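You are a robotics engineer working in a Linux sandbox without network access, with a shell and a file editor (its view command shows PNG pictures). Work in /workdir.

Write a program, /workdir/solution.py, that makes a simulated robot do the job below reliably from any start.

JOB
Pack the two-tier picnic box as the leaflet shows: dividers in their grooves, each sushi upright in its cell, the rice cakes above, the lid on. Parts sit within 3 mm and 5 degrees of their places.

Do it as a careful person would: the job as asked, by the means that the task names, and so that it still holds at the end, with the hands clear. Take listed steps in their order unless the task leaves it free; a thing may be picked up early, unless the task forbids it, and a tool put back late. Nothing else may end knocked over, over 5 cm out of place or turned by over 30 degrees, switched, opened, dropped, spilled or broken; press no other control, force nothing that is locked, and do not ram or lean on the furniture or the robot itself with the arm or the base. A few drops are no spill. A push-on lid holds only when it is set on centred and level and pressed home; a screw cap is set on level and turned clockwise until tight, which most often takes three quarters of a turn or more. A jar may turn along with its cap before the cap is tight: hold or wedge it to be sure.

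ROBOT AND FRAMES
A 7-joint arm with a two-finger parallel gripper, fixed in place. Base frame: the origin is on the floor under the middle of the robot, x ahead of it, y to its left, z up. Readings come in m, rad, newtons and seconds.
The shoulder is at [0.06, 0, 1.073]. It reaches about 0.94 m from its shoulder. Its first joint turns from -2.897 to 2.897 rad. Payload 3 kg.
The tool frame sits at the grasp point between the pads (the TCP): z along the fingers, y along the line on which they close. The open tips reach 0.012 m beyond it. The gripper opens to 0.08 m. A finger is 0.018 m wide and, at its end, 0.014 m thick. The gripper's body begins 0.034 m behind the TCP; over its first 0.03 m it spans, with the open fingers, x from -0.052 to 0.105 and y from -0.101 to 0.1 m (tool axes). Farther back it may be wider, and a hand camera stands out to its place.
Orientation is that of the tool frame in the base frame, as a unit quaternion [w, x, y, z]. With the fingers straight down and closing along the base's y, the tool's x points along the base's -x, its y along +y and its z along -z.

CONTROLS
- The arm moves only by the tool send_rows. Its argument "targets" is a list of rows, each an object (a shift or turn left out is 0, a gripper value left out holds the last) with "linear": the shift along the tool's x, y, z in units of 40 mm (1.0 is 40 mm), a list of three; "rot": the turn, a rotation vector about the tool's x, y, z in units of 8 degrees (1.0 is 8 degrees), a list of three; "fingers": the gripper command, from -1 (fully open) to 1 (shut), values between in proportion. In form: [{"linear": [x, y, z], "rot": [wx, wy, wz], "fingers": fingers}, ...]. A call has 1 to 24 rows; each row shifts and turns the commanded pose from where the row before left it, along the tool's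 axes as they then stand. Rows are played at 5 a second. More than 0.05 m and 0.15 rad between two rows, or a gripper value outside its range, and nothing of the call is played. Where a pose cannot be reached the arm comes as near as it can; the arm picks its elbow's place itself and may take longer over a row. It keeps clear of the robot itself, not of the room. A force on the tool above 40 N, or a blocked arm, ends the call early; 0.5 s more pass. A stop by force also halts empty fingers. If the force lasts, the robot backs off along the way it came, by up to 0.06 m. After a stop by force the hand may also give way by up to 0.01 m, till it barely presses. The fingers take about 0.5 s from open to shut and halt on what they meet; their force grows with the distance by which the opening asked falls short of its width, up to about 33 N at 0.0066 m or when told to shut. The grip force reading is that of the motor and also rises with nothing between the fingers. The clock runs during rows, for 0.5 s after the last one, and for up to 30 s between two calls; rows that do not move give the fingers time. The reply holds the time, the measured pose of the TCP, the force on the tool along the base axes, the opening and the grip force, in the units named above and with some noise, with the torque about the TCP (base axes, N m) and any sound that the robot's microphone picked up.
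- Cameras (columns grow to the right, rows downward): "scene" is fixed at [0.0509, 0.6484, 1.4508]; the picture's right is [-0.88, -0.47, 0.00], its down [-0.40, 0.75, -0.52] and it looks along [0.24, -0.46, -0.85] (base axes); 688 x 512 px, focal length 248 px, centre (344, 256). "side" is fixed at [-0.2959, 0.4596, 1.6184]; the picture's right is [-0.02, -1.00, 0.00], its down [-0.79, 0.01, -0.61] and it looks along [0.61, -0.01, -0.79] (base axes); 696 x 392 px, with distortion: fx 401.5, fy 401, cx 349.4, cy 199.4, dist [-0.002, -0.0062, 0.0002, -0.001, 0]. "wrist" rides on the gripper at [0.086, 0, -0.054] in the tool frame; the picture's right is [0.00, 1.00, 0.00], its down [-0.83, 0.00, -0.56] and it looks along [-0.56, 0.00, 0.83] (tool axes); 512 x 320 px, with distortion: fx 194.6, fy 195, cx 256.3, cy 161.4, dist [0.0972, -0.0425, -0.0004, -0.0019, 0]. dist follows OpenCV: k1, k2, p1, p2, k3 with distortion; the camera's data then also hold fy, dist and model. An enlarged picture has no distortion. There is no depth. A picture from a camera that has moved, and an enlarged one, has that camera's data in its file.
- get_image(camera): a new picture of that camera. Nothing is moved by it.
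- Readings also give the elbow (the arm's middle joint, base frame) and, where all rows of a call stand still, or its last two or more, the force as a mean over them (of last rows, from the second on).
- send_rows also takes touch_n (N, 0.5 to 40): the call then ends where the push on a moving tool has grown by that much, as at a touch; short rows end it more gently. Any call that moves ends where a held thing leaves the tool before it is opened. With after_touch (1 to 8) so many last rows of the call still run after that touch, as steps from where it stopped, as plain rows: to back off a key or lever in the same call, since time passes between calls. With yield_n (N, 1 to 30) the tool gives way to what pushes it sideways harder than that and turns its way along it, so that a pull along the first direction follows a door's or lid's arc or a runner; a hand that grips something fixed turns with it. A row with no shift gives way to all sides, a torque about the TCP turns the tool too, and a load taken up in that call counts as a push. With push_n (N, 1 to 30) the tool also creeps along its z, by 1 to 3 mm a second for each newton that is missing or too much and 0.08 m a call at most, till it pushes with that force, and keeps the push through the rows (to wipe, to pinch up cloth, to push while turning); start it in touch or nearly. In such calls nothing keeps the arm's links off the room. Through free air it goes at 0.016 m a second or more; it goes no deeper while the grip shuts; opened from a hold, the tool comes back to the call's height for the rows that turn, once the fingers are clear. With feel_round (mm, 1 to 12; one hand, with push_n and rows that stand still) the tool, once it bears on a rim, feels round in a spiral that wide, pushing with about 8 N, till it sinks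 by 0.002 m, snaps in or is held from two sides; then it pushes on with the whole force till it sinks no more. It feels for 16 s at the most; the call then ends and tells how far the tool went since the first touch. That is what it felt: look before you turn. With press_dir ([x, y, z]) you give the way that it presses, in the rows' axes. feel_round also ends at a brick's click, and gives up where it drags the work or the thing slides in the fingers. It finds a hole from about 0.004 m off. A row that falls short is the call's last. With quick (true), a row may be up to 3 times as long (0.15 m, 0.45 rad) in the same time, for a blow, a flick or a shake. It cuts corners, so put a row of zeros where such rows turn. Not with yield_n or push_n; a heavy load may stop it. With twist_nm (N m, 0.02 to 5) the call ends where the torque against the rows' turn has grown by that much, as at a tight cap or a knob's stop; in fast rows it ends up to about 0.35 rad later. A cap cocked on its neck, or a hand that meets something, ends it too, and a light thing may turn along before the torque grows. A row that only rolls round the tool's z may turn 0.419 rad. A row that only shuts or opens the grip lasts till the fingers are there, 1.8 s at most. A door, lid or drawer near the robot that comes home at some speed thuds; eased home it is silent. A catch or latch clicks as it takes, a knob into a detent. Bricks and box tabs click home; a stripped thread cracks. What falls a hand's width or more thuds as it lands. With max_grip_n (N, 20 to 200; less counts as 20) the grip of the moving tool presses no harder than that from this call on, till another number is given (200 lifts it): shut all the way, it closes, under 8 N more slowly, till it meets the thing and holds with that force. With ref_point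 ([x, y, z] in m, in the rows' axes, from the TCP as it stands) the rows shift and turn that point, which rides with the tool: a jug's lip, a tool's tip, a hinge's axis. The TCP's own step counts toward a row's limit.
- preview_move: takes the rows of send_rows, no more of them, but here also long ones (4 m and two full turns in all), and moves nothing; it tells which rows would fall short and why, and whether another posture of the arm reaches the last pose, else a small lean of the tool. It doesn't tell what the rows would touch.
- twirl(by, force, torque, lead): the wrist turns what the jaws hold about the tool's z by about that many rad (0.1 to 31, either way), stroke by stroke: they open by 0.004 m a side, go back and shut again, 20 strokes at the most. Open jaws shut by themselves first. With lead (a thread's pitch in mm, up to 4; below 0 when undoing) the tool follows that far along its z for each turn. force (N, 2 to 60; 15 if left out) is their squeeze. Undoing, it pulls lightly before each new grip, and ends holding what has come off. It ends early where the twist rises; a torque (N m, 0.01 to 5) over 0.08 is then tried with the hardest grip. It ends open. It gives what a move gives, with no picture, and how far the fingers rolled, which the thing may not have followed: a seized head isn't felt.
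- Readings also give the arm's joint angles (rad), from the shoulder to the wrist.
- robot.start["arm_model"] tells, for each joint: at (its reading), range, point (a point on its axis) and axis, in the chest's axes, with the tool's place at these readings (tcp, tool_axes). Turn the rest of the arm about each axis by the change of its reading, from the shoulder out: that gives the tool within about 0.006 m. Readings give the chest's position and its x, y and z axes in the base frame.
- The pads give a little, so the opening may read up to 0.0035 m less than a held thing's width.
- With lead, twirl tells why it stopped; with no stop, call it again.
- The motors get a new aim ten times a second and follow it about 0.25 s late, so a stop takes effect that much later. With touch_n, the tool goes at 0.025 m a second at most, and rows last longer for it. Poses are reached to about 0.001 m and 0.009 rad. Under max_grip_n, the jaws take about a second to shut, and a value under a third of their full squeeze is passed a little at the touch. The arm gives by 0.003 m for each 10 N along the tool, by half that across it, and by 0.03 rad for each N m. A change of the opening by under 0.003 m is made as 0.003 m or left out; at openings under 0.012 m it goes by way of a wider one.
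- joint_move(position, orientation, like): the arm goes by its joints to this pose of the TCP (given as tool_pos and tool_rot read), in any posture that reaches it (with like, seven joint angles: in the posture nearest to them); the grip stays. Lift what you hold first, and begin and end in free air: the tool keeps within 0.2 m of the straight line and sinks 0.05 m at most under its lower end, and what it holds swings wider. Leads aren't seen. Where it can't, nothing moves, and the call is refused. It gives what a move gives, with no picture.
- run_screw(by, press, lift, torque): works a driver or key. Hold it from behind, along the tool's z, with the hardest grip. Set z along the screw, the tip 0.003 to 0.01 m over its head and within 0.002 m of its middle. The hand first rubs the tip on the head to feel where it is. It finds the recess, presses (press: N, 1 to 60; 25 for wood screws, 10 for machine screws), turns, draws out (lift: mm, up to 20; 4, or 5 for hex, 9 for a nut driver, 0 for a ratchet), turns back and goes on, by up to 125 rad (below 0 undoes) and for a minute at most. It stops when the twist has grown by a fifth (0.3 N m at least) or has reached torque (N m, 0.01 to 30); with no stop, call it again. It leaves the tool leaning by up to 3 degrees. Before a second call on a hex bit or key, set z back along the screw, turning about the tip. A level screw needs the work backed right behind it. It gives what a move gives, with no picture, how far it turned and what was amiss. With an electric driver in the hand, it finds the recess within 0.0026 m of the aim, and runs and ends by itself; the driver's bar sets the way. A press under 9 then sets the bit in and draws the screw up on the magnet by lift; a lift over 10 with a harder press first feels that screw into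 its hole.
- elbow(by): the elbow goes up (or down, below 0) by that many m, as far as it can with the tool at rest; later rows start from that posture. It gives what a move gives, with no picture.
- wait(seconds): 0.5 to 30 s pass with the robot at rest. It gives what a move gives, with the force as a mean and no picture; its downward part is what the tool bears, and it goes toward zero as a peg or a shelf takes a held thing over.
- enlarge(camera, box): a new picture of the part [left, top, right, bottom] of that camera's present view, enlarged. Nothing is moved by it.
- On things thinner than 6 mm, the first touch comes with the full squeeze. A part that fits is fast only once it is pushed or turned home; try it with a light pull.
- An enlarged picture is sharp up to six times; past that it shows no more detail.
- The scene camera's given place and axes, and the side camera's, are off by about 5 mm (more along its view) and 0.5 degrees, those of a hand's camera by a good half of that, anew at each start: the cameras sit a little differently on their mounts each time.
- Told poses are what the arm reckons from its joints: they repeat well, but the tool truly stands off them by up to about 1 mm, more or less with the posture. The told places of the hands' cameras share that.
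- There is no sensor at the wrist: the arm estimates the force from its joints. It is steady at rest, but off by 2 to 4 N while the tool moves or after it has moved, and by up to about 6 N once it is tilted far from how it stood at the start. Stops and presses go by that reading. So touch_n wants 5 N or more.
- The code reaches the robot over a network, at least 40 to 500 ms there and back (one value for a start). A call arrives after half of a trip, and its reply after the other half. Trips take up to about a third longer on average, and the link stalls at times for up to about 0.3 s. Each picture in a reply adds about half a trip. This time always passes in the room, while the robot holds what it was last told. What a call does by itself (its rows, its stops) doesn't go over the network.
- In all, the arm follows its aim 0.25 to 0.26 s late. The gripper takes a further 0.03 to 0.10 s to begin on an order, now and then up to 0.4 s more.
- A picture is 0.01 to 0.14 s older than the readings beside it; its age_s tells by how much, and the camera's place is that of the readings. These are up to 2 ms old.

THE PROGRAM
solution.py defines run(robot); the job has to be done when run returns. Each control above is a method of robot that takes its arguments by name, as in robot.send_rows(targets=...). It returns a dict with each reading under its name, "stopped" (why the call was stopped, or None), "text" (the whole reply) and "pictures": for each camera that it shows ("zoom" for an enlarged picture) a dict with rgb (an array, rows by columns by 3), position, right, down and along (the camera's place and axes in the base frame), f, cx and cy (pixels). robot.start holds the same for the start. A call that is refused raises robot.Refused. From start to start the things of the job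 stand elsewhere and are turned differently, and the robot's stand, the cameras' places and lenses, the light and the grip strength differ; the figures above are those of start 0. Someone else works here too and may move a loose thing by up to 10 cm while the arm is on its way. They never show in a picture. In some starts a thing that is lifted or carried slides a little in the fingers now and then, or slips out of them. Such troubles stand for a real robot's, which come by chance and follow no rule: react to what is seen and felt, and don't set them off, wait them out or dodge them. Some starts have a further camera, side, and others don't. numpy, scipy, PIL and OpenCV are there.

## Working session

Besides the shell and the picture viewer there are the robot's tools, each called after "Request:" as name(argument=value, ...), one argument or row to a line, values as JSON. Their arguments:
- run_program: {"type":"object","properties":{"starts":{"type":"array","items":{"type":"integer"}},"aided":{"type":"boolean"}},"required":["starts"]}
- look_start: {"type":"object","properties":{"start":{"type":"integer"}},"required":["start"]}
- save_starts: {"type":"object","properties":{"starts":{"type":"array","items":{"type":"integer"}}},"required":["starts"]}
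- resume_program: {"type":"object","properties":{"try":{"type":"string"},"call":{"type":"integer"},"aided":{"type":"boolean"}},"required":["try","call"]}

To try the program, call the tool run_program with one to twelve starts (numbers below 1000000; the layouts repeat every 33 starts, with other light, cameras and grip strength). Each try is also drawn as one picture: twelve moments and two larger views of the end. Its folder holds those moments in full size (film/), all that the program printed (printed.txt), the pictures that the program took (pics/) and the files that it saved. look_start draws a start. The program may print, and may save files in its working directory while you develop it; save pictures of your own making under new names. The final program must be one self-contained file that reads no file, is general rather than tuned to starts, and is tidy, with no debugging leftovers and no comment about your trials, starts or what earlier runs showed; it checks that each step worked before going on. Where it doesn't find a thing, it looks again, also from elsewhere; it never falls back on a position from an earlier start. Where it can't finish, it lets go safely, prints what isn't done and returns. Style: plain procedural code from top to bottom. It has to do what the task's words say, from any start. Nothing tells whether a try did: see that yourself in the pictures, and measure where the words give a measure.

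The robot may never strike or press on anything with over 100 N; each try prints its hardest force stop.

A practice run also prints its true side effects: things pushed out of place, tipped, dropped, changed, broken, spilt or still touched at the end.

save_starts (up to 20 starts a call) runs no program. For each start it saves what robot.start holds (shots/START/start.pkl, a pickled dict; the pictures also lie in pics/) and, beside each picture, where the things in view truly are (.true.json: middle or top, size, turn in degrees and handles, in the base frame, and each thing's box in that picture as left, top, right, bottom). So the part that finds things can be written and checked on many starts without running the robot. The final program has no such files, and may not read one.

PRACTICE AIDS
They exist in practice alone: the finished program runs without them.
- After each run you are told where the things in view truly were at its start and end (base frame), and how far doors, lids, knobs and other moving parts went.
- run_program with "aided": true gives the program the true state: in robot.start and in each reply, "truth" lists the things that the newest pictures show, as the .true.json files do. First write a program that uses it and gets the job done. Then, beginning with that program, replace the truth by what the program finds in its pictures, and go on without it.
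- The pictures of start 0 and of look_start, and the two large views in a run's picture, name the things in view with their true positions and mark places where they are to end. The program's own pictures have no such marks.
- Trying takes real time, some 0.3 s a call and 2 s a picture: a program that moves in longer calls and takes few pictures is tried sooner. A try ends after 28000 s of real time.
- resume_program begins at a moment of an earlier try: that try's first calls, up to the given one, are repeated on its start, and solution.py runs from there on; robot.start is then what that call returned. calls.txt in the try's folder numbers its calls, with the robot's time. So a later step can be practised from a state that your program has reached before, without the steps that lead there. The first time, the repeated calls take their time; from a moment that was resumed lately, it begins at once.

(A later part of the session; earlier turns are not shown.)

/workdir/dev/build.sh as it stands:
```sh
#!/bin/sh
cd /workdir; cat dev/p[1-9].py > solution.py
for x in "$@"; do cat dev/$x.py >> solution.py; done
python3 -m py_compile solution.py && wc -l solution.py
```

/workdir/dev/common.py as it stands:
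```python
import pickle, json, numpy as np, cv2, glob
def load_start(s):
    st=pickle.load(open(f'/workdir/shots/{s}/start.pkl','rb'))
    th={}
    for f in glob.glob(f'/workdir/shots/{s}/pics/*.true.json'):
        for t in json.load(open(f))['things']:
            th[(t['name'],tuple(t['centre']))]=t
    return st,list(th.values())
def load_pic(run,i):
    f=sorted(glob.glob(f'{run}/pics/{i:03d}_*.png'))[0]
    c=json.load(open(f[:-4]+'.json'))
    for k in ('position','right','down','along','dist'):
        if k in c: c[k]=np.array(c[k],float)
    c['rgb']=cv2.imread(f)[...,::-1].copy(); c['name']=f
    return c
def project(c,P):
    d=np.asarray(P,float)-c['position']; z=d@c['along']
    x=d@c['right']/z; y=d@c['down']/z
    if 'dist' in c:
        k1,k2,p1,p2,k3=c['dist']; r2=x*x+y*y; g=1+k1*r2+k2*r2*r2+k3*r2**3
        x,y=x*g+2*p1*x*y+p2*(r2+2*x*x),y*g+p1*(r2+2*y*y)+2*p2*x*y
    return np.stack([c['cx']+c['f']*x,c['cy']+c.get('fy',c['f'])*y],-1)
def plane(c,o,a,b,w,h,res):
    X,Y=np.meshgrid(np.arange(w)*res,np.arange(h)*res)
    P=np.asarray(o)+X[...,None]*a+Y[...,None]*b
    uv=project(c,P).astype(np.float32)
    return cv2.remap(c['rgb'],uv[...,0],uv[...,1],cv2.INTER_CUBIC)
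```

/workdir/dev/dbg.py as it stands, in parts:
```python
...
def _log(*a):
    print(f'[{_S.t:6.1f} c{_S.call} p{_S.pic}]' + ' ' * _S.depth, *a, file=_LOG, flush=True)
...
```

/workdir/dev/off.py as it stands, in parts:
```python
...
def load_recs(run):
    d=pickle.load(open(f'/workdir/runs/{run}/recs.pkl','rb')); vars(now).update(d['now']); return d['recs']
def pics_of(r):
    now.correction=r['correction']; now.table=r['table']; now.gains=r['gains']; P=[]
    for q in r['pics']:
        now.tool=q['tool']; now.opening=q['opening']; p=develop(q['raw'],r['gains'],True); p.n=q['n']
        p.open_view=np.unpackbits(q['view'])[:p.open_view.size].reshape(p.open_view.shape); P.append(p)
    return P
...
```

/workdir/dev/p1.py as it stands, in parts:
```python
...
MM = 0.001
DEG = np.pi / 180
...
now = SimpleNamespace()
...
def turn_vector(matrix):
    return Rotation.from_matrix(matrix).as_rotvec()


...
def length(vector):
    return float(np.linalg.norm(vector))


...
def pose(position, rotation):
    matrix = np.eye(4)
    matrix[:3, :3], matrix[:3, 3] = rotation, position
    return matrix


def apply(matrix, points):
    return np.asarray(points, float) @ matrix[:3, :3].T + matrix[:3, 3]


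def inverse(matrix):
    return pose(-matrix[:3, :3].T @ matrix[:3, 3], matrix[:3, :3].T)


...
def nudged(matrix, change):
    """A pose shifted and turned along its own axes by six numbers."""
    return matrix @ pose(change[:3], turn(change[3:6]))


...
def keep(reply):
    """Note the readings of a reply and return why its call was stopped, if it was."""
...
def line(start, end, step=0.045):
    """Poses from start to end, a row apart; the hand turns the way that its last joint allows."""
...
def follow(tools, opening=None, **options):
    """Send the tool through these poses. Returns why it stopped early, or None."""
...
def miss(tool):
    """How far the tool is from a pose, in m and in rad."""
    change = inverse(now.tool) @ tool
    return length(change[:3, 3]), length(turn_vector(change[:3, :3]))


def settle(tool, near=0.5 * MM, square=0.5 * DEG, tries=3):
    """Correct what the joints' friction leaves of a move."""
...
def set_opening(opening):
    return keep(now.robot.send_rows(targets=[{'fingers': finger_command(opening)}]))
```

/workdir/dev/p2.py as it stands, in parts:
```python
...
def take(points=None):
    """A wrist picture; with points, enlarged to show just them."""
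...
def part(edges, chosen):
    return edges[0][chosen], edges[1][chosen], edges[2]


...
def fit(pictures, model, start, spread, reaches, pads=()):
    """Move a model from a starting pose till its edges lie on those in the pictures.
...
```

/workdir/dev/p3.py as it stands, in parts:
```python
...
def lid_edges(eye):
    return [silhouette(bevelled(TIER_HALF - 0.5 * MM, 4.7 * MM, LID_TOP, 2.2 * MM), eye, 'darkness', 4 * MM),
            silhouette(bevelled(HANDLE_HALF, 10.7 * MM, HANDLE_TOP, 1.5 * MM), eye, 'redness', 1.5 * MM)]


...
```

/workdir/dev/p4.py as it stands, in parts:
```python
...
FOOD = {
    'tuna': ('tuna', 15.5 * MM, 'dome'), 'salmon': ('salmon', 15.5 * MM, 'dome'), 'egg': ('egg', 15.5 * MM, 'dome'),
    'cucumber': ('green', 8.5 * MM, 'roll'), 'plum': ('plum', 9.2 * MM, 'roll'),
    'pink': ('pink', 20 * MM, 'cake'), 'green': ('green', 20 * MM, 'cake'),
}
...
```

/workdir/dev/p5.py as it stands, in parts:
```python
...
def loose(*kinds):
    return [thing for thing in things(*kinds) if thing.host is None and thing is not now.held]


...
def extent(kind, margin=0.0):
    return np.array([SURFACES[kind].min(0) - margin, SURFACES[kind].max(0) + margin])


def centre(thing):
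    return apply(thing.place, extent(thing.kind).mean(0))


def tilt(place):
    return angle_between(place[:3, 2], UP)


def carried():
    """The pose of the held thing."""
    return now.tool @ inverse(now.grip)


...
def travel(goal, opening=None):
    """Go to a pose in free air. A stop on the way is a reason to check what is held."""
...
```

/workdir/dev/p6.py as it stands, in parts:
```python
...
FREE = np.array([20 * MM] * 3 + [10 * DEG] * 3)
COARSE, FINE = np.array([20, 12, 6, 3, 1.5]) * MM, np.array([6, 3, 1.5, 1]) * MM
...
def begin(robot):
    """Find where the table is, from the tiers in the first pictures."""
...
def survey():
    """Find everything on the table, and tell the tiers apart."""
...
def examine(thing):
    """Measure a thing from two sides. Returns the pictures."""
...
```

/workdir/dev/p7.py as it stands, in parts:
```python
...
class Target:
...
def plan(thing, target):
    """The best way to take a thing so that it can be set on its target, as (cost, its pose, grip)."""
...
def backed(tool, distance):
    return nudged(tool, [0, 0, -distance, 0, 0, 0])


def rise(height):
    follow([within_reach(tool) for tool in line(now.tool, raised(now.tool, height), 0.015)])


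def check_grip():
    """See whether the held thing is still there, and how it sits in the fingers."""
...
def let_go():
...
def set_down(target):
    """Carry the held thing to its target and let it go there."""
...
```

```bash
cd /workdir && for r in 8 37 13; do echo "# $r"; grep -h "EXP" runs/024_start$r/log.txt | sed 's/^[^]]*] EXP//' | cut -c1-330; done; grep STOP runs/024_start13/log.txt | grep -v "left the" | cut -c1-200
```

```text
# 8
 press green 0:-0.1 2:2.4 3:2.8 4:5.2 4.6:6.0 x4:[0.8 0.1 4.8] x0:[-2.4 -0.3  5.6] x-4:[-2.  -0.7  6.5] x0:[0.7 0.7 6.4]
 pink 38.4/2.5 39.8/1.8 38.4/2.6 38.0/3.0 38.4/2.5 39.8/1.8 38.4/2.4 38.9/2.8 37.7/3.0 38.4/2.7 39.8/1.7 38.4/2.8 39.8/1.6 39.6/0.7 38.6/1.2
    turned 0 38.6/1.2 38.6/1.4
    turned 90 38.7/2.5 38.4/2.5
 tuna 30.6/1.1 30.8/1.0 31.3/1.2 30.4/1.9 30.1/1.8 30.1/2.0 30.1/1.4 30.1/1.5 30.1/1.5 30.4/1.6 30.1/1.8 30.1/1.7 31.5/0.2 32.2/0.1 32.2/0.1 32.2/0.1 32.2/0.1 32.2/0.0 31.1/0.8 31.3/0.8 32.2/0.1 32.2/0.1 32.2/0.1 32.2/0.1 32.2/0.1 32.2/0.1 32.2/0.0 32.2/0.1 32.2/0.1 32.2/0.2
    turned 0 32.2/0.0 32.2/0.1
    turned 90 30.1/2.1 30.4/2.0
 tuna 30.1/2.1 30.6/1.5 30.4/1.8 30.1/2.1 30.6/1.9 30.8/0.3
    turned 0 31.1/0.5 31.1/0.8
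    turned 90 30.4/2.0 30.2/1.9
 cucumber 30.1/1.7 29.9/1.8 31.3/0.8 30.1/1.8 30.1/1.7 30.4/1.6 30.1/1.8 30.1/1.6 31.5/0.1 31.5/0.1 31.5/0.1 31.5/0.1 31.5/0.1 31.5/0.1 31.5/0.1 31.5/0.1 31.5/0.1 31.5/0.1 31.5/0.1 31.5/0.1 31.5/0.1 31.5/0.2 31.5/0.1 31.5/0.1 31.5/0.1 31.5/0.1 31.5/0.1 31.5/0.1 31.5/0.1 31.5/0.1
    turned 0 31.5/0.1 31.5/0.1
    turned 90 30.4/1.9 30.1/1.9
# 37
 press green 0:2.1 2:1.7 3:2.7 4:3.8 4.6:5.2 x4:[2.8 0.2 4.2] x0:[-0.5 -0.2  4.3] x-4:[-1.6  0.9  5. ] x0:[2.  0.2 4.9]
 press green 0:0.8 2:2.1 3:1.6 4:3.5 4.6:4.3 x4:[1.5 1.4 3.2] x0:[-1.9 -0.3  5.4] x-4:[-3.4  0.1  4.9] x0:[ 0.9 -0.2  3.4]
 pink 40.2/1.2 39.8/1.5 39.8/1.4 40.2/1.1 39.8/1.5 40.2/1.4 39.8/1.6 39.8/1.4 39.8/1.8 39.8/1.6 39.8/1.6 39.8/1.5 39.8/2.2 39.8/1.5 39.8/1.2 39.8/1.3 39.8/1.5 39.8/1.4 40.2/1.6 39.8/1.1 39.8/1.5 39.8/1.2 39.8/2.0 40.2/1.2 40.2/1.5 40.2/1.1 39.8/1.4 39.8/1.9 40.2/1.0 39.8/1.4
    turned 0 39.8/1.2 40.2/1.3
    turned 90 40.2/1.4 39.8/1.2
 salmon 31.2/1.4 30.8/0.4 31.2/0.3
    turned 0 31.6/0.5 29.6/1.3
    turned 90 30.4/1.6 31.2/1.4
 cucumber 31.6/1.5 30.4/1.5 30.4/1.6 29.6/8.2 31.4/1.8 29.6/1.9
    turned 0 31.2/1.4 31.2/1.3
    turned 90 32.0/2.0 31.6/2.2
 salmon 31.6/0.8 31.2/0.5 31.2/0.4 31.2/0.3 31.2/0.7 29.3/1.5
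    turned 0 29.3/1.3 29.3/1.5
    turned 90 31.6/0.3 31.2/0.5
# 13
 pink 39.8/0.7 38.4/1.5 38.8/0.9 38.8/1.0 38.6/1.2 38.6/1.5 38.8/1.6 38.8/1.5 38.8/1.4 38.8/1.1 38.6/1.2 38.8/1.2 38.8/1.2 38.8/1.4 38.8/0.9 38.8/1.1 38.4/1.4 38.4/1.6 38.8/1.4 38.8/1.2 38.8/1.4 38.4/1.8 38.4/1.4 38.8/1.1 38.6/1.2 38.6/1.4 38.8/1.2 38.4/1.6 38.6/1.9 38.6/1.6
    turned 0 38.8/1.0 38.6/1.5
    turned 90 39.8/1.1 39.6/0.9
 pink 37.8/3.0 39.5/1.3 39.0/1.1 39.4/1.0 39.6/1.3 39.6/0.7 39.6/1.0 38.8/1.4 39.6/0.6 38.8/1.3 38.8/1.2 38.6/1.4 38.8/1.7 38.8/1.6 38.8/1.4 38.8/1.4 38.8/1.4 39.0/1.6 38.8/1.5 38.8/1.1
    turned 0 38.8/1.6 38.8/1.1
    turned 90 38.7/2.9 38.4/1.4
 press green 0:0.4 2:1.1 3:1.7 4:2.1 4.6:1.9 x4:[ 1.1 -0.2  2.6] x0:[-0.7  1.1  4.4] x-4:[-1.5  0.7  3.7] x0:[1.3 0.8 4. ]
 press green 0:-0.5 2:2.4 3:-0.5 4:1.7 4.6:3.4 x4:[1.2 1.3 3.9] x0:[-0.2 -0.6  1.5] x-4:[-1.6 -0.5  4.3] x0:[0.4 0.2 3.4]
 cucumber 30.4/1.5 30.4/1.6 30.4/1.8 30.4/1.4 30.8/1.0 30.4/1.9 30.4/1.5 30.4/1.9 30.6/1.8 31.0/1.2 30.2/2.0 30.2/1.6 30.4/2.0 30.4/1.9 30.4/1.8 30.4/1.6 30.4/1.9 30.4/2.0 30.4/2.3 30.4/2.1 30.6/1.7 31.0/1.2 30.3/1.6 30.4/1.5 30.4/1.8 30.4/1.7 30.4/2.0 30.4/2.0 30.4/1.9 30.4/2.0
    turned 0 30.4/1.7 30.0/1.8
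    turned 90 30.0/1.8 30.4/1.8
 salmon 30.2/1.8 30.4/1.8 30.4/2.0 30.4/1.3 30.4/1.6 30.4/1.6 29.8/1.8 31.2/1.1 30.4/2.0 30.4/1.7 30.4/1.6 30.4/1.9 30.4/1.6 30.4/1.9 30.4/1.7 30.4/2.0 30.4/1.8 30.4/2.1 30.4/1.4 30.6/1.5 30.8/1.2 30.4/1.8 30.4/1.4 30.4/1.5 29.8/2.2 31.2/1.1 30.2/1.7 30.4/1.6 30.4/1.8 30.4/1.7
    turned 0 30.6/1.5 30.8/1.6
    turned 90 30.4/1.4 30.4/1.6
 salmon 30.4/1.9 30.4/2.0 30.4/1.6 30.2/2.0 30.2/1.4 30.4/1.5 31.2/0.4 29.6/1.5
    turned 0 29.2/1.5 32.2/0.1
    turned 90 30.4/1.7 30.4/1.8
[ 382.2 c308 p27] STOP send_rows 8 {'touch_n': 10} stopped in row 7: the force on the tool changed by as much as was asked; the commanded pose now lies on the ro F [-0.2 -1.1  2.6]
```

```bash
cd /workdir
cat > dev/x9.py <<'EOF'

def _tz(th):
    take(); T = [t for t in _S.truth if th.kind in t['name']]
    if not T: return ''
    c = apply(carried(), extent(th.kind).mean(0)); t = min(T, key=lambda t: length(np.array(t['centre']) - c))
    return np.round((np.array(t['centre']) - c) * 1e3 @ now.tool[:3, :3], 1), t['tilt']
def _gap(want):
    ask, seen = want, []
    for i in range(8):
        set_opening(ask); seen.append(round(now.opening * 1e3, 1))
        if abs(now.opening - want) < 0.35 * MM: break
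        ask -= 0.7 * (now.opening - want); set_opening(want + (6 + 1.1 * i) * MM)
    return seen
def _exp(robot):
    begin(robot); survey(); rng = np.random.default_rng(1); now.outline = [centre(t)[:2] for t in now.things]
    order = lambda t: abs(length((centre(t) - now.shoulder)[:2]) - 0.55)
    for th in sorted(loose('pink', 'green'), key=order)[:3] + sorted(loose('tuna', 'salmon', 'egg'), key=order)[:3] + sorted(loose('cucumber', 'plum'), key=order)[:2]:
      for less, speed in [(0, 1), (0, 0.5), (0.8, 1), (0, 2)]:
        try:
            pics = examine(th)
            if tilt(th.place) > 0.1: break
            tg = Target(None, pose(th.place[:3, 3], np.eye(3)))
            cost, place, grip = plan(th, tg)
            if grip is None: break
            tool = place @ grip.tool; off = rng.normal(0, 0.7, 2) * MM; tool = nudged(tool, [*off, 0, 0, 0, 0])
            travel(backed(tool, 0.03), grip.wide); seen = _gap(grip.hold + (0.4 - less) * MM)
            follow(line(now.tool, backed(tool, 0.016), 0.005)); settle(backed(tool, 0.016)); keep(robot.wait(seconds=0.5)); f0 = now.force
            st = follow(line(now.tool, tool, speed * MM), touch_n=7); m = miss(tool)[0]; keep(robot.wait(seconds=0.5)); f1 = now.force - f0; o1, s1 = now.opening, now.squeeze
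            if st:
                st2 = follow(line(now.tool, tool, 0.5 * MM), touch_n=7); st = f'STOP {m*1e3:.1f} then {miss(tool)[0]*1e3:.1f}'
            now.held, now.grip, now.release = th, inverse(place) @ now.tool, grip.release; now.grip[1, 3] = 0
            rise(0.035); keep(robot.wait(seconds=0.5)); tz = _tz(th)
            try: check_grip()
            finally: _log('EXP', th.kind, f'v{speed} {seen} F{f1[2]:.1f} {st or "ok"} open {o1*1e3:.1f} {now.opening*1e3:.1f} sq {s1:.1f} {now.squeeze:.1f}', *tz, f"g{_S.recs[-1]['share']:.2f}", np.round((inverse(_S.recs[-1]['start']) @ _S.recs[-1]['place'])[:3, 3] * 1e3, 1))
            set_down(tg)
        except Trouble as e:
            _log('EXP trouble', e)
            if now.held: let_go()
            break
_run = _exp
EOF
dev/build.sh dbg x9
```

```text
1933 solution.py
```

Request:
run_program(
  starts=[8,37],
  aided=true,
)

```text
start 8: the program ran to its end; ended at 579 s after 377 calls; force stops 0; side effects: none; picture: runs/025_start8/film.png
truly, at the start (base frame, m): lower tier middle [0.689, 0.407, 0.767], turned -45.0 degrees; upper tier middle [0.908, 0.241, 0.765], turned 147.0 degrees; picnic box lid middle [0.569, 0.59, 0.754], turned 48.0 degrees; long notched divider middle [0.604, 0.321, 0.756], turned -45.0 degrees; long notched divider middle [0.584, 0.301, 0.756], turned -45.0 degrees; short notched divider middle [0.564, 0.281, 0.756], turned -45.0 degrees; short notched divider middle [0.544, 0.262, 0.756], turned -45.0 degrees; plain divider middle [0.525, 0.242, 0.756], turned -45.0 degrees; salmon sushi middle [0.514, 0.751, 0.754], turned 93.0 degrees; salmon sushi middle [0.386, 0.557, 0.764], turned -159.0 degrees; tuna sushi middle [0.215, 0.583, 0.754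], turned 6.0 degrees; tuna sushi middle [0.482, 0.377, 0.764], turned 49.0 degrees; egg sushi middle [0.514, 0.424, 0.764], turned -165.0 degrees; egg sushi middle [0.413, 0.414, 0.764], turned 25.0 degrees; cucumber roll middle [0.399, 0.327, 0.753], turned 61.0 degrees; cucumber roll middle [0.302, 0.571, 0.763], turned -76.0 degrees
truly, at the end (base frame, m): lower tier middle [0.689, 0.407, 0.767], turned -45.0 degrees; upper tier middle [0.908, 0.241, 0.765], turned 147.0 degrees; picnic box lid middle [0.569, 0.59, 0.754], turned 48.0 degrees; long notched divider middle [0.604, 0.321, 0.756], turned -45.0 degrees; long notched divider middle [0.584, 0.301, 0.756], turned -45.0 degrees; short notched divider middle [0.564, 0.281, 0.756], turned -45.0 degrees; short notched divider middle [0.544, 0.262, 0.756], turned -45.0 degrees; plain divider middle [0.525, 0.242, 0.756], turned -45.0 degrees; salmon sushi middle [0.514, 0.751, 0.754], turned 93.0 degrees; salmon sushi middle [0.386, 0.557, 0.764], turned -159.0 degrees; tuna sushi middle [0.216, 0.581, 0.754], turned 3.0 degrees; tuna sushi middle [0.481, 0.375, 0.764], turned 43.0 degrees; egg sushi middle [0.514, 0.424, 0.764], turned -165.0 degrees; egg sushi middle [0.413, 0.414, 0.764], turned 25.0 degrees; cucumber roll middle [0.399, 0.327, 0.753], turned 61.0 degrees; cucumber roll middle [0.302, 0.571, 0.763], turned -76.0 degrees

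start 37: the program ran to its end; ended at 391 s after 248 calls; force stops 0; side effects: none; picture: runs/025_start37/film.png
truly, at the start (base frame, m): lower tier middle [0.537, 0.396, 0.767], turned 111.0 degrees; upper tier middle [0.712, 0.209, 0.765], turned 133.0 degrees; picnic box lid middle [0.381, 0.572, 0.754], turned -144.0 degrees; long notched divider middle [0.427, 0.286, 0.756], turned -45.0 degrees; long notched divider middle [0.407, 0.266, 0.756], turned -45.0 degrees; short notched divider middle [0.388, 0.246, 0.756], turned -45.0 degrees; short notched divider middle [0.368, 0.226, 0.756], turned -45.0 degrees; plain divider middle [0.348, 0.206, 0.756], turned -45.0 degrees; salmon sushi middle [0.038, 0.601, 0.754], turned -16.0 degrees; salmon sushi middle [0.195, 0.403, 0.764], turned -112.0 degrees; tuna sushi middle [0.151, 0.37, 0.754], turned 127.0 degrees; tuna sushi middle [0.114, 0.677, 0.754], turned -51.0 degrees; egg sushi middle [0.309, 0.361, 0.764], turned 26.0 degrees; egg sushi middle [0.254, 0.649, 0.754], turned 83.0 degrees; cucumber roll middle [0.206, 0.304, 0.753], turned 156.0 degrees; cucumber roll middle [0.137, 0.445, 0.763], turned 63.0 degrees
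truly, at the end (base frame, m): lower tier middle [0.537, 0.396, 0.767], turned 111.0 degrees; upper tier middle [0.712, 0.209, 0.765], turned 133.0 degrees; picnic box lid middle [0.381, 0.572, 0.754], turned -144.0 degrees; long notched divider middle [0.427, 0.286, 0.756], turned -45.0 degrees; long notched divider middle [0.407, 0.266, 0.756], turned -45.0 degrees; short notched divider middle [0.388, 0.246, 0.756], turned -45.0 degrees; short notched divider middle [0.368, 0.226, 0.756], turned -45.0 degrees; plain divider middle [0.348, 0.206, 0.756], turned -45.0 degrees; salmon sushi middle [0.038, 0.601, 0.754], turned -16.0 degrees; salmon sushi middle [0.195, 0.403, 0.764], turned -112.0 degrees; tuna sushi middle [0.151, 0.37, 0.754], turned 127.0 degrees; tuna sushi middle [0.114, 0.677, 0.754], turned -51.0 degrees; egg sushi middle [0.309, 0.361, 0.764], turned 26.0 degrees; egg sushi middle [0.254, 0.649, 0.754], turned 83.0 degrees; cucumber roll middle [0.206, 0.304, 0.753], turned 156.0 degrees; cucumber roll middle [0.137, 0.445, 0.763], turned 63.0 degrees
```

```bash
cd /workdir && for r in 8 37; do echo "# $r"; grep -h "EXP" runs/025_start$r/log.txt | sed 's/^[^]]*] *EXP//' | cut -c1-200; done
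```

```text
# 8
 green v1 [40.0] F1.7 STOP 11.5 then 10.7 open 40.0 39.6 sq 2.0 0.1 g0.78 [ -6.8  -0.1 -10.2]
 trouble the green piece is not in the fingers
 pink v1 [39.6] F2.0 STOP 12.7 then 10.6 open 39.8 39.6 sq 0.6 0.0 g0.00 [0. 0. 0.]
 trouble the pink piece is not in the fingers
 egg v1 [31.5] F2.2 STOP 4.9 then 1.3 open 31.7 31.3 sq 0.2 1.2 [-2.  -0.  -0.3] 0 g0.83 [-0.5  0.   0.5]
 egg v0.5 [31.1] F0.1 ok open 31.3 31.3 sq 1.0 1.8 [ 0.5 -2.8  0. ] 0 g0.81 [-0.8  0.1 -0.4]
 egg v1 [31.1, 29.9, 31.1, 29.9, 31.1, 31.1, 29.9, 31.1] F0.4 ok open 43.9 43.9 sq 0.1 0.1 [-0.6  1.1 35.4] 0 g0.00 [0.7 0.  4. ]
 trouble the egg piece is not in the fingers
 tuna v1 [31.1] F0.8 ok open 31.3 31.3 sq 1.0 1.3 [ 0.2 -2.9 -0.2] 0 g0.46 [-0.1  0.  -2.9]
 tuna v0.5 [31.1] F1.0 ok open 31.3 31.3 sq 1.1 1.5 [-1.7  0.8  0. ] 0 g0.73 [-0.6 -0.  -1. ]
 tuna v1 [30.6] F-0.7 STOP 5.6 then 1.1 open 30.4 30.6 sq 1.3 1.6 [-0.  -2.7  0.2] 0 g0.45 [-0.2  0.  -2.6]
 tuna v2 [31.1] F0.5 STOP 7.7 then 0.4 open 31.1 31.3 sq 0.0 1.2 [-0.6 -0.1 -0.2] 0 g0.77 [-0.9 -0.  -1. ]
 tuna v1 [31.1] F-0.1 ok open 31.3 31.3 sq 0.7 1.6 [ 1.2 -2.5 -0.4] 0 g0.60 [-0.5  0.  -0.8]
 tuna v0.5 [31.1] F0.8 ok open 31.3 31.3 sq 1.4 0.7 [-0.8  0.4  0.6] 0 g0.84 [-0.6 -0.  -0.7]
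 tuna v1 [31.1, 29.9, 31.1, 29.9, 31.1, 31.1, 29.9, 31.1] F0.7 ok open 43.9 43.9 sq 0.1 0.1 [ 1.6 -4.4 35.3] 0 g0.00 [0. 0. 0.]
 trouble the tuna piece is not in the fingers
 trouble the plum piece is not where it was
 trouble the cucumber piece is not where it was
# 37
 trouble the green piece is not where it was
 green v1 [40.2] F1.7 STOP 12.8 then 10.3 open 40.2 40.2 sq 0.4 0.0 g0.00 [0. 0. 0.]
 trouble the green piece is not in the fingers
 pink v1 [40.2] F0.2 STOP 12.1 then 0.6 open 40.2 40.2 sq 0.8 0.1 g0.00 [0. 0. 0.]
 trouble the pink piece is not in the fingers
 salmon v1 [30.8, 32.0, 30.8, 32.0, 30.8, 32.0, 30.8, 32.0] F0.9 ok open 44.9 44.9 sq 0.0 0.1 [ 0.2 -2.9 35. ] 0 g0.00 [0. 0. 0.]
 trouble the salmon piece is not in the fingers
 egg v1 [30.8, 32.0, 30.8, 32.0, 30.8, 32.0, 30.8, 32.0] F2.0 ok open 44.9 44.9 sq 0.0 0.0 [-1.8  0.6 34.6] 0 g0.00 [0. 0. 0.]
 trouble the egg piece is not in the fingers
 egg v1 [30.8, 32.0, 30.8, 32.0, 30.8, 32.0, 30.8, 32.0] F0.9 ok open 44.9 44.9 sq 0.0 0.0 [ 0.1 -3.6 34.8] 0 g0.00 [0. 0. 0.]
 trouble the egg piece is not in the fingers
 plum v1 [30.8, 32.0, 30.8, 32.0, 30.8, 32.0, 30.8, 32.0] F0.5 ok open 44.9 44.9 sq 0.1 0.0 g0.00 [0. 0. 0.]
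 trouble the plum piece is not in the fingers
 cucumber v1 [30.8, 32.0, 30.8, 32.0, 30.8, 32.0, 30.8, 32.0] F1.3 ok open 44.9 44.9 sq 0.0 0.0 [-0.4 -2.4 36.2] 0 g0.10 [-1.9  0.  -2.3]
 trouble the cucumber piece is not in the fingers
```

```bash
cd /workdir && cat > dev/x10.py <<'EOF'

def _exp(robot):
    begin(robot); survey(); now.outline = [centre(t)[:2] for t in now.things]; done = {'cake': 0, 'dome': 0}
    order = lambda t: abs(length((centre(t) - now.shoulder)[:2]) - 0.55)
    for th in sorted(loose('pink', 'green', 'tuna', 'salmon', 'egg'), key=order):
        try:
            shape = FOOD[th.kind][2]
            if done[shape] >= 2: continue
            pics = examine(th)
            if tilt(th.place) > 0.1: continue
            tg = Target(None, pose(th.place[:3, 3], np.eye(3))); cost, place, grip = plan(th, tg)
            if grip is None: continue
            tool = place @ grip.tool; travel(backed(tool, 0.03), grip.wide); follow(line(now.tool, tool, 0.005)); settle(tool)
            W = 41.2 if shape == 'cake' else 33.4; back = (14, 4.5)[done[shape]]; done[shape] += 1
            for d in (1.6, 0.4, -0.4, -1.0, -1.6, -2.2):
                out = []
                for i in range(6):
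                    set_opening((W + d + back) * MM)
                    st = set_opening((W + d) * MM); o = now.opening * 1e3; s = now.squeeze; keep(robot.wait(seconds=0.5))
                    out.append(f'{"*" if st else ""}{o:.1f}' + (f'>{now.opening*1e3:.1f}' if abs(now.opening * 1e3 - o) > .25 else '') + f'/{(s + now.squeeze) / 2:.1f}')
                _log('EXP', th.kind, f'from+{back} ask {W + d:.1f}:', *out)
            set_opening(grip.wide); rise(0.05)
        except Trouble as e:
            _log('EXP trouble', e)
_run = _exp
EOF
dev/build.sh dbg x10
```

```text
1918 solution.py
```

Request:
run_program(
  starts=[8,13],
  aided=true,
)

```text
start 8: the program ran to its end; ended at 720 s after 525 calls; force stops 0; side effects: none; picture: runs/026_start8/film.png
truly, at the start (base frame, m): lower tier middle [0.689, 0.407, 0.767], turned -45.0 degrees; upper tier middle [0.908, 0.241, 0.765], turned 147.0 degrees; picnic box lid middle [0.569, 0.59, 0.754], turned 48.0 degrees; long notched divider middle [0.604, 0.321, 0.756], turned -45.0 degrees; long notched divider middle [0.584, 0.301, 0.756], turned -45.0 degrees; short notched divider middle [0.564, 0.281, 0.756], turned -45.0 degrees; short notched divider middle [0.544, 0.262, 0.756], turned -45.0 degrees; plain divider middle [0.525, 0.242, 0.756], turned -45.0 degrees; salmon sushi middle [0.514, 0.751, 0.754], turned 93.0 degrees; salmon sushi middle [0.386, 0.557, 0.764], turned -159.0 degrees; tuna sushi middle [0.215, 0.583, 0.754], turned 6.0 degrees; tuna sushi middle [0.482, 0.377, 0.764], turned 49.0 degrees; egg sushi middle [0.514, 0.424, 0.764], turned -165.0 degrees; egg sushi middle [0.413, 0.414, 0.764], turned 25.0 degrees; cucumber roll middle [0.399, 0.327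, 0.753], turned 61.0 degrees; cucumber roll middle [0.302, 0.571, 0.763], turned -76.0 degrees
truly, at the end (base frame, m): lower tier middle [0.689, 0.407, 0.767], turned -45.0 degrees; upper tier middle [0.908, 0.241, 0.765], turned 147.0 degrees; picnic box lid middle [0.569, 0.59, 0.754], turned 48.0 degrees; long notched divider middle [0.604, 0.321, 0.756], turned -45.0 degrees; long notched divider middle [0.584, 0.301, 0.756], turned -45.0 degrees; short notched divider middle [0.564, 0.281, 0.756], turned -45.0 degrees; short notched divider middle [0.544, 0.262, 0.756], turned -45.0 degrees; plain divider middle [0.525, 0.242, 0.756], turned -45.0 degrees; salmon sushi middle [0.514, 0.751, 0.754], turned 93.0 degrees; salmon sushi middle [0.386, 0.557, 0.764], turned -159.0 degrees; tuna sushi middle [0.215, 0.583, 0.754], turned 6.0 degrees; tuna sushi middle [0.482, 0.377, 0.764], turned 43.0 degrees; egg sushi middle [0.514, 0.424, 0.764], turned -165.0 degrees; egg sushi middle [0.413, 0.414, 0.764], turned 25.0 degrees; cucumber roll middle [0.399, 0.327, 0.753], turned 61.0 degrees; cucumber roll middle [0.302, 0.571, 0.763], turned -76.0 degrees

start 13: the program ran to its end; ended at 621 s after 525 calls; force stops 0; side effects: none; picture: runs/026_start13/film.png
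truly, at the start (base frame, m): lower tier middle [0.619, 0.336, 0.767], turned -45.0 degrees; upper tier middle [0.821, 0.166, 0.765], turned -44.0 degrees; picnic box lid middle [0.453, 0.523, 0.754], turned -47.0 degrees; long notched divider middle [0.533, 0.25, 0.756], turned -45.0 degrees; long notched divider middle [0.513, 0.23, 0.756], turned -45.0 degrees; short notched divider middle [0.494, 0.211, 0.756], turned -45.0 degrees; short notched divider middle [0.474, 0.191, 0.756], turned -45.0 degrees; plain divider middle [0.454, 0.171, 0.756], turned -45.0 degrees; salmon sushi middle [0.234, 0.638, 0.754], turned 150.0 degrees; salmon sushi middle [0.388, 0.397, 0.764], turned -165.0 degrees; tuna sushi middle [0.238, 0.37, 0.754], turned -125.0 degrees; tuna sushi middle [0.36, 0.326, 0.764], turned -88.0 degrees; egg sushi middle [0.41, 0.716, 0.754], turned -7.0 degrees; egg sushi middle [0.173, 0.584, 0.754], turned -149.0 degrees; cucumber roll middle [0.294, 0.502, 0.763], turned 65.0 degrees; cucumber roll middle [0.349, 0.238, 0.753], turned 178.0 degrees
truly, at the end (base frame, m): lower tier middle [0.619, 0.336, 0.767], turned -45.0 degrees; upper tier middle [0.821, 0.166, 0.765], turned -44.0 degrees; picnic box lid middle [0.453, 0.523, 0.754], turned -47.0 degrees; long notched divider middle [0.533, 0.25, 0.756], turned -45.0 degrees; long notched divider middle [0.513, 0.23, 0.756], turned -45.0 degrees; short notched divider middle [0.494, 0.211, 0.756], turned -45.0 degrees; short notched divider middle [0.474, 0.191, 0.756], turned -45.0 degrees; plain divider middle [0.454, 0.171, 0.756], turned -45.0 degrees; salmon sushi middle [0.234, 0.638, 0.754], turned 150.0 degrees; salmon sushi middle [0.388, 0.398, 0.764], turned -163.0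 degrees; tuna sushi middle [0.238, 0.37, 0.754], turned -125.0 degrees; tuna sushi middle [0.36, 0.326, 0.764], turned -88.0 degrees; egg sushi middle [0.41, 0.716, 0.754], turned -7.0 degrees; egg sushi middle [0.172, 0.585, 0.754], turned -148.0 degrees; cucumber roll middle [0.294, 0.502, 0.763], turned 65.0 degrees; cucumber roll middle [0.349, 0.238, 0.753], turned 178.0 degrees
```

```bash
cd /workdir && for r in 8 13; do echo "# $r"; grep -h "EXP" runs/026_start$r/log.txt | sed 's/^[^]]*] *EXP//' | cut -c1-200; done
```

```text
# 8
 egg from+14 ask 35.0: 35.0/0.1 35.0/0.1 35.0/0.0 35.0/0.1 35.0/0.1 35.0/0.0
 egg from+14 ask 33.8: 34.0/0.1 34.0/0.1 34.0/0.1 34.0/0.1 34.0/0.1 34.0/0.2
 egg from+14 ask 33.0: 33.1/0.4 33.1/0.6 33.4/0.2 33.4/0.1 33.4/0.4 32.9/0.0
 egg from+14 ask 32.4: 32.2/0.7 32.2/0.3 32.2/0.7 32.4/0.3 32.2/0.2 32.4/0.1
 egg from+14 ask 31.8: 31.5/0.6 31.5/0.5 31.7/0.3 31.7/0.1 32.0/0.5 32.0/0.5
 egg from+14 ask 31.2: 31.1/0.9 31.3/0.9 29.4/1.3 29.4/1.0 29.9/1.4 31.1/1.1
 tuna from+4.5 ask 35.0: 35.0/0.1 35.0/0.1 35.0/0.1 35.0/0.1 35.0/0.1 35.0/0.0
 tuna from+4.5 ask 33.8: 34.0/0.1 34.0/0.1 34.0/0.1 34.0/0.1 34.0/0.1 34.0/0.1
 tuna from+4.5 ask 33.0: 33.1/0.6 32.9/0.1 33.1/0.4 32.9/0.1 33.1/0.1 33.1/0.6
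 tuna from+4.5 ask 32.4: 32.2/0.6 32.4/0.2 32.4/0.1 32.4/0.3 32.7/0.2 32.7/1.0
 tuna from+4.5 ask 31.8: 32.0/0.8 32.9>31.3/0.3 29.9/1.1 29.9/1.3 30.1/1.7 30.4>30.1/1.9
 tuna from+4.5 ask 31.2: *29.9/2.1 *31.1/0.7 31.5/0.9 *29.9/1.4 *31.1/1.1 31.3/0.6
 green from+14 ask 42.8: 43.0/0.3 43.2>42.6/0.6 42.8/0.6 43.0/0.6 43.0/0.6 43.2/0.9
 green from+14 ask 41.6: 41.4/0.9 41.6/0.5 40.3/0.9 *41.4/0.6 *41.6/0.9 40.3/1.4
 green from+14 ask 40.8: 40.0/1.3 *39.8/1.9 *39.6/1.7 40.9/0.9 *39.8/1.5 *39.8/1.6
 green from+14 ask 40.2: *40.3/1.2 *39.8/1.2 39.1/1.9 *39.3/1.6 *39.6/1.9 *39.8/1.4
 green from+14 ask 39.6: *39.8/0.3 *38.4/1.2 39.8/0.9 38.2/1.5 *39.3/0.7 *39.6/0.7
 green from+14 ask 39.0: 38.9/1.0 39.1/1.1 38.0/1.9 *38.2/1.5 *38.2/1.0 *38.2/1.4
 pink from+4.5 ask 42.8: 43.2>42.6/0.0 42.6/1.1 42.8/0.8 42.8/0.2 43.0/0.7 43.2/0.1
 pink from+4.5 ask 41.6: *40.7/1.2 41.6/0.8 *42.1>41.6/0.0 *40.0/1.5 40.3>39.8/1.9 40.0/1.4
 pink from+4.5 ask 40.8: *40.0/1.2 *39.8/1.5 40.9/0.7 *39.8/1.5 40.9/0.7 *40.5/0.2
 pink from+4.5 ask 40.2: *39.3/1.4 *39.6>39.3/1.6 *39.8/0.6 *40.3/0.3 *39.8/0.6 *40.3/0.9
 pink from+4.5 ask 39.6: *39.6>39.3/0.9 39.8/0.9 *39.1/1.1 *38.6/1.2 *38.9/1.1 *38.9/1.4
 pink from+4.5 ask 39.0: 39.3/1.2 *38.4/1.3 *38.9/1.5 39.3/1.1 *38.2/1.6 *38.9/0.3
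# 13
 pink from+14 ask 42.8: 41.2>43.8/0.9 42.4/0.2 42.8/0.3 42.8/0.2 43.2/0.2 43.8>37.4/6.6
 pink from+14 ask 41.6: 40.4/1.0 *40.2/1.2 *41.4/1.1 *41.6/0.8 *40.4/1.1 41.6/0.9
 pink from+14 ask 40.8: 41.0/0.9 *40.0/1.4 *40.8/0.7 *39.8/1.1 *39.6/1.5 *40.8/0.2
 pink from+14 ask 40.2: *40.2/0.8 *39.6/1.2 *40.2/0.6 *39.6/1.0 *39.4/1.2 *39.4/1.1
 pink from+14 ask 39.6: 39.6/1.4 *39.2/1.6 *39.2>39.6/0.7 *38.8/1.6 *38.8/1.2 *38.8/1.1
 pink from+14 ask 39.0: *38.0/1.8 *38.2/1.4 *37.8/2.0 39.2/1.5 *38.4/1.0 *38.4/1.6
 salmon from+14 ask 35.0: 35.0/0.1 35.0/0.2 35.0/0.1 35.0/0.1 35.0/0.1 35.0/0.1
 salmon from+14 ask 33.8: 34.0/0.1 34.0/0.2 34.0/0.0 34.0/0.1 34.0/0.0 34.0/0.1
 salmon from+14 ask 33.0: 33.2/0.2 33.2/0.5 33.2/0.3 33.6/0.2 33.6/0.1 33.6/0.0
 salmon from+14 ask 32.4: 31.8/0.1 32.2/0.6 32.2/0.1 32.2/0.2 32.4/0.2 32.4/0.3
 salmon from+14 ask 31.8: 31.6/0.5 31.8/0.1 30.0/1.5 30.0/1.5 30.0/1.1 30.0/1.5
 salmon from+14 ask 31.2: 31.4/1.1 *29.8/1.8 *31.2/0.9 31.2/0.8 *29.8/1.8 *31.2/1.0
 egg from+4.5 ask 35.0: 35.0/0.1 35.0/0.2 35.0/0.1 35.0/0.1 35.0/0.1 35.0/0.1
 egg from+4.5 ask 33.8: 34.0/0.0 34.0/0.0 34.0/0.1 34.0/0.0 34.0/0.1 34.0/0.1
 egg from+4.5 ask 33.0: 33.2/0.3 33.2/0.6 33.6/0.1 33.6/0.1 33.6/0.1 33.6/0.1
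 egg from+4.5 ask 32.4: 32.6/0.2 32.8/0.2 32.0/0.3 32.2/0.5 32.2/0.6 32.4/0.3
 egg from+4.5 ask 31.8: 31.6/0.7 31.6/0.6 31.8/0.6 31.6/0.1 31.6/0.5 31.6/0.6
 egg from+4.5 ask 31.2: 31.0/0.6 31.2/0.8 31.2/0.6 29.6>32.2/1.2 26.4>31.2/7.1 31.2/0.8
 pink from+4.5 ask 42.8: 42.6/0.6 42.8/0.6 42.8/0.2 42.4/0.2 42.8/0.5 42.8/0.6
 pink from+4.5 ask 41.6: *40.8/1.2 *40.8/1.8 *41.2>41.6/0.6 *40.8/1.1 *40.8/1.5 *41.6/0.2
 pink from+4.5 ask 40.8: *40.8/0.6 *39.8/1.4 *39.8/1.8 *39.8/1.9 *40.2/1.5 *40.0/1.5
 pink from+4.5 ask 40.2: 40.6/1.7 *39.2/2.0 *39.6/1.7 *39.2/2.3 40.4/1.2 *40.2>40.6/0.7
 pink from+4.5 ask 39.6: *37.8>35.2/10.3 *38.8/2.1 *38.8/1.5 39.6>39.2/2.0 39.6/1.4 *38.8/1.9
 pink from+4.5 ask 39.0: 39.4/1.4 *36.8>38.0/3.1 39.2/1.3 *37.6/2.5 *37.6/2.6 39.2/1.2
```

```bash
cd /workdir
cat > tmp/t36.py <<'EOF'
import sys; sys.path.insert(0,'/workdir/dev')
from off import *
import glob
np.set_printoptions(precision=1)
def nonear(eye):
    a,b=lid_edges(eye); return [part(a,a[0][:,0]*np.sign(eye[0])<85*MM),b]
for run in ['020_start6','020_start8','022_start8','022_start13','018_start16','018_start2','018_start46']:
    R=load_recs(run); ref=None; n=0
    for r in R:
        if r['kind']=='lid' and r['tag']=='pick': ref=None
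        if r['kind']=='lid' and r['tag']=='check_grip' and n<4:
            n+=1; p=pics_of(r)[0]
            if ref is None: ref=inverse(r['start'])@p.tool; print(run,'new')
            st=p.tool@inverse(ref); out=[]
            for m,sp in ((lid_edges,FREE/4),(nonear,FREE/4),(nonear,[5*MM,5*MM,1*MM,2*DEG,2*DEG,2*DEG])):
                pl,s=fit([p],m,st,sp,np.r_[10*MM,FINE]); d=inverse(st)@pl; out.append(f'{s:.2f} {d[:3,3]*1e3} {turn_vector(d[:3,:3])[1]/DEG:.1f}')
            print('   ',p.n,' | '.join(out))
EOF
python3 tmp/t36.py
```

```text
020_start6 new
    198 0.59 [-0.8  0.3  0.6] 1.0 | 0.66 [-1.5  0.4  0.9] 1.3 | 0.67 [-1.3  0.4  0.8] 1.2
    217 0.70 [-0.9  1.1 -3.1] 2.4 | 0.72 [-0.5  1.1 -3.1] 2.4 | 0.71 [-0.6  1.1 -3. ] 2.4
020_start8 new
    203 0.75 [ 0.9  0.2 -0.4] 0.1 | 0.71 [ 0.9  0.1 -0.3] 0.2 | 0.71 [ 0.9  0.1 -0.3] 0.2
    205 0.80 [ 1.1 -0.1 -0.3] 0.2 | 0.74 [ 0.8 -0.1 -0.3] 0.2 | 0.74 [ 0.8 -0.1 -0.3] 0.2
022_start8 new
    220 0.69 [ 1.2 -0.8 -0.2] 0.8 | 0.69 [ 0.9 -0.6 -0.2] 0.3 | 0.69 [ 0.9 -0.6 -0.2] 0.3
    222 0.85 [-0.7 -1.  -6.1] 4.5 | 0.79 [-0.9 -1.  -6. ] 4.5 | 0.80 [-1.6 -1.  -5.9] 4.6
022_start13 new
    210 0.88 [-1.4 -0.1 -0.6] 0.3 | 0.85 [-0.8 -0.1 -0.6] 0.3 | 0.85 [-0.8 -0.1 -0.6] 0.3
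    212 0.72 [-3.3 -0.1 -0.6] 0.3 | 0.75 [-0.8 -0.1 -0.7] 0.4 | 0.75 [-0.8 -0.1 -0.6] 0.4
018_start2 new
    56 0.81 [ 0.4 -0.4  0.2] 0.1 | 0.79 [ 0.7 -0.3  0.3] 0.4 | 0.77 [ 0.7 -0.3  0.3] 0.4
018_start2 new
    63 0.80 [ 0.3 -0.5  0.3] 0.1 | 0.75 [ 0.7 -0.5  0.4] 0.4 | 0.75 [ 0.9 -0.5  0.3] 0.2
```

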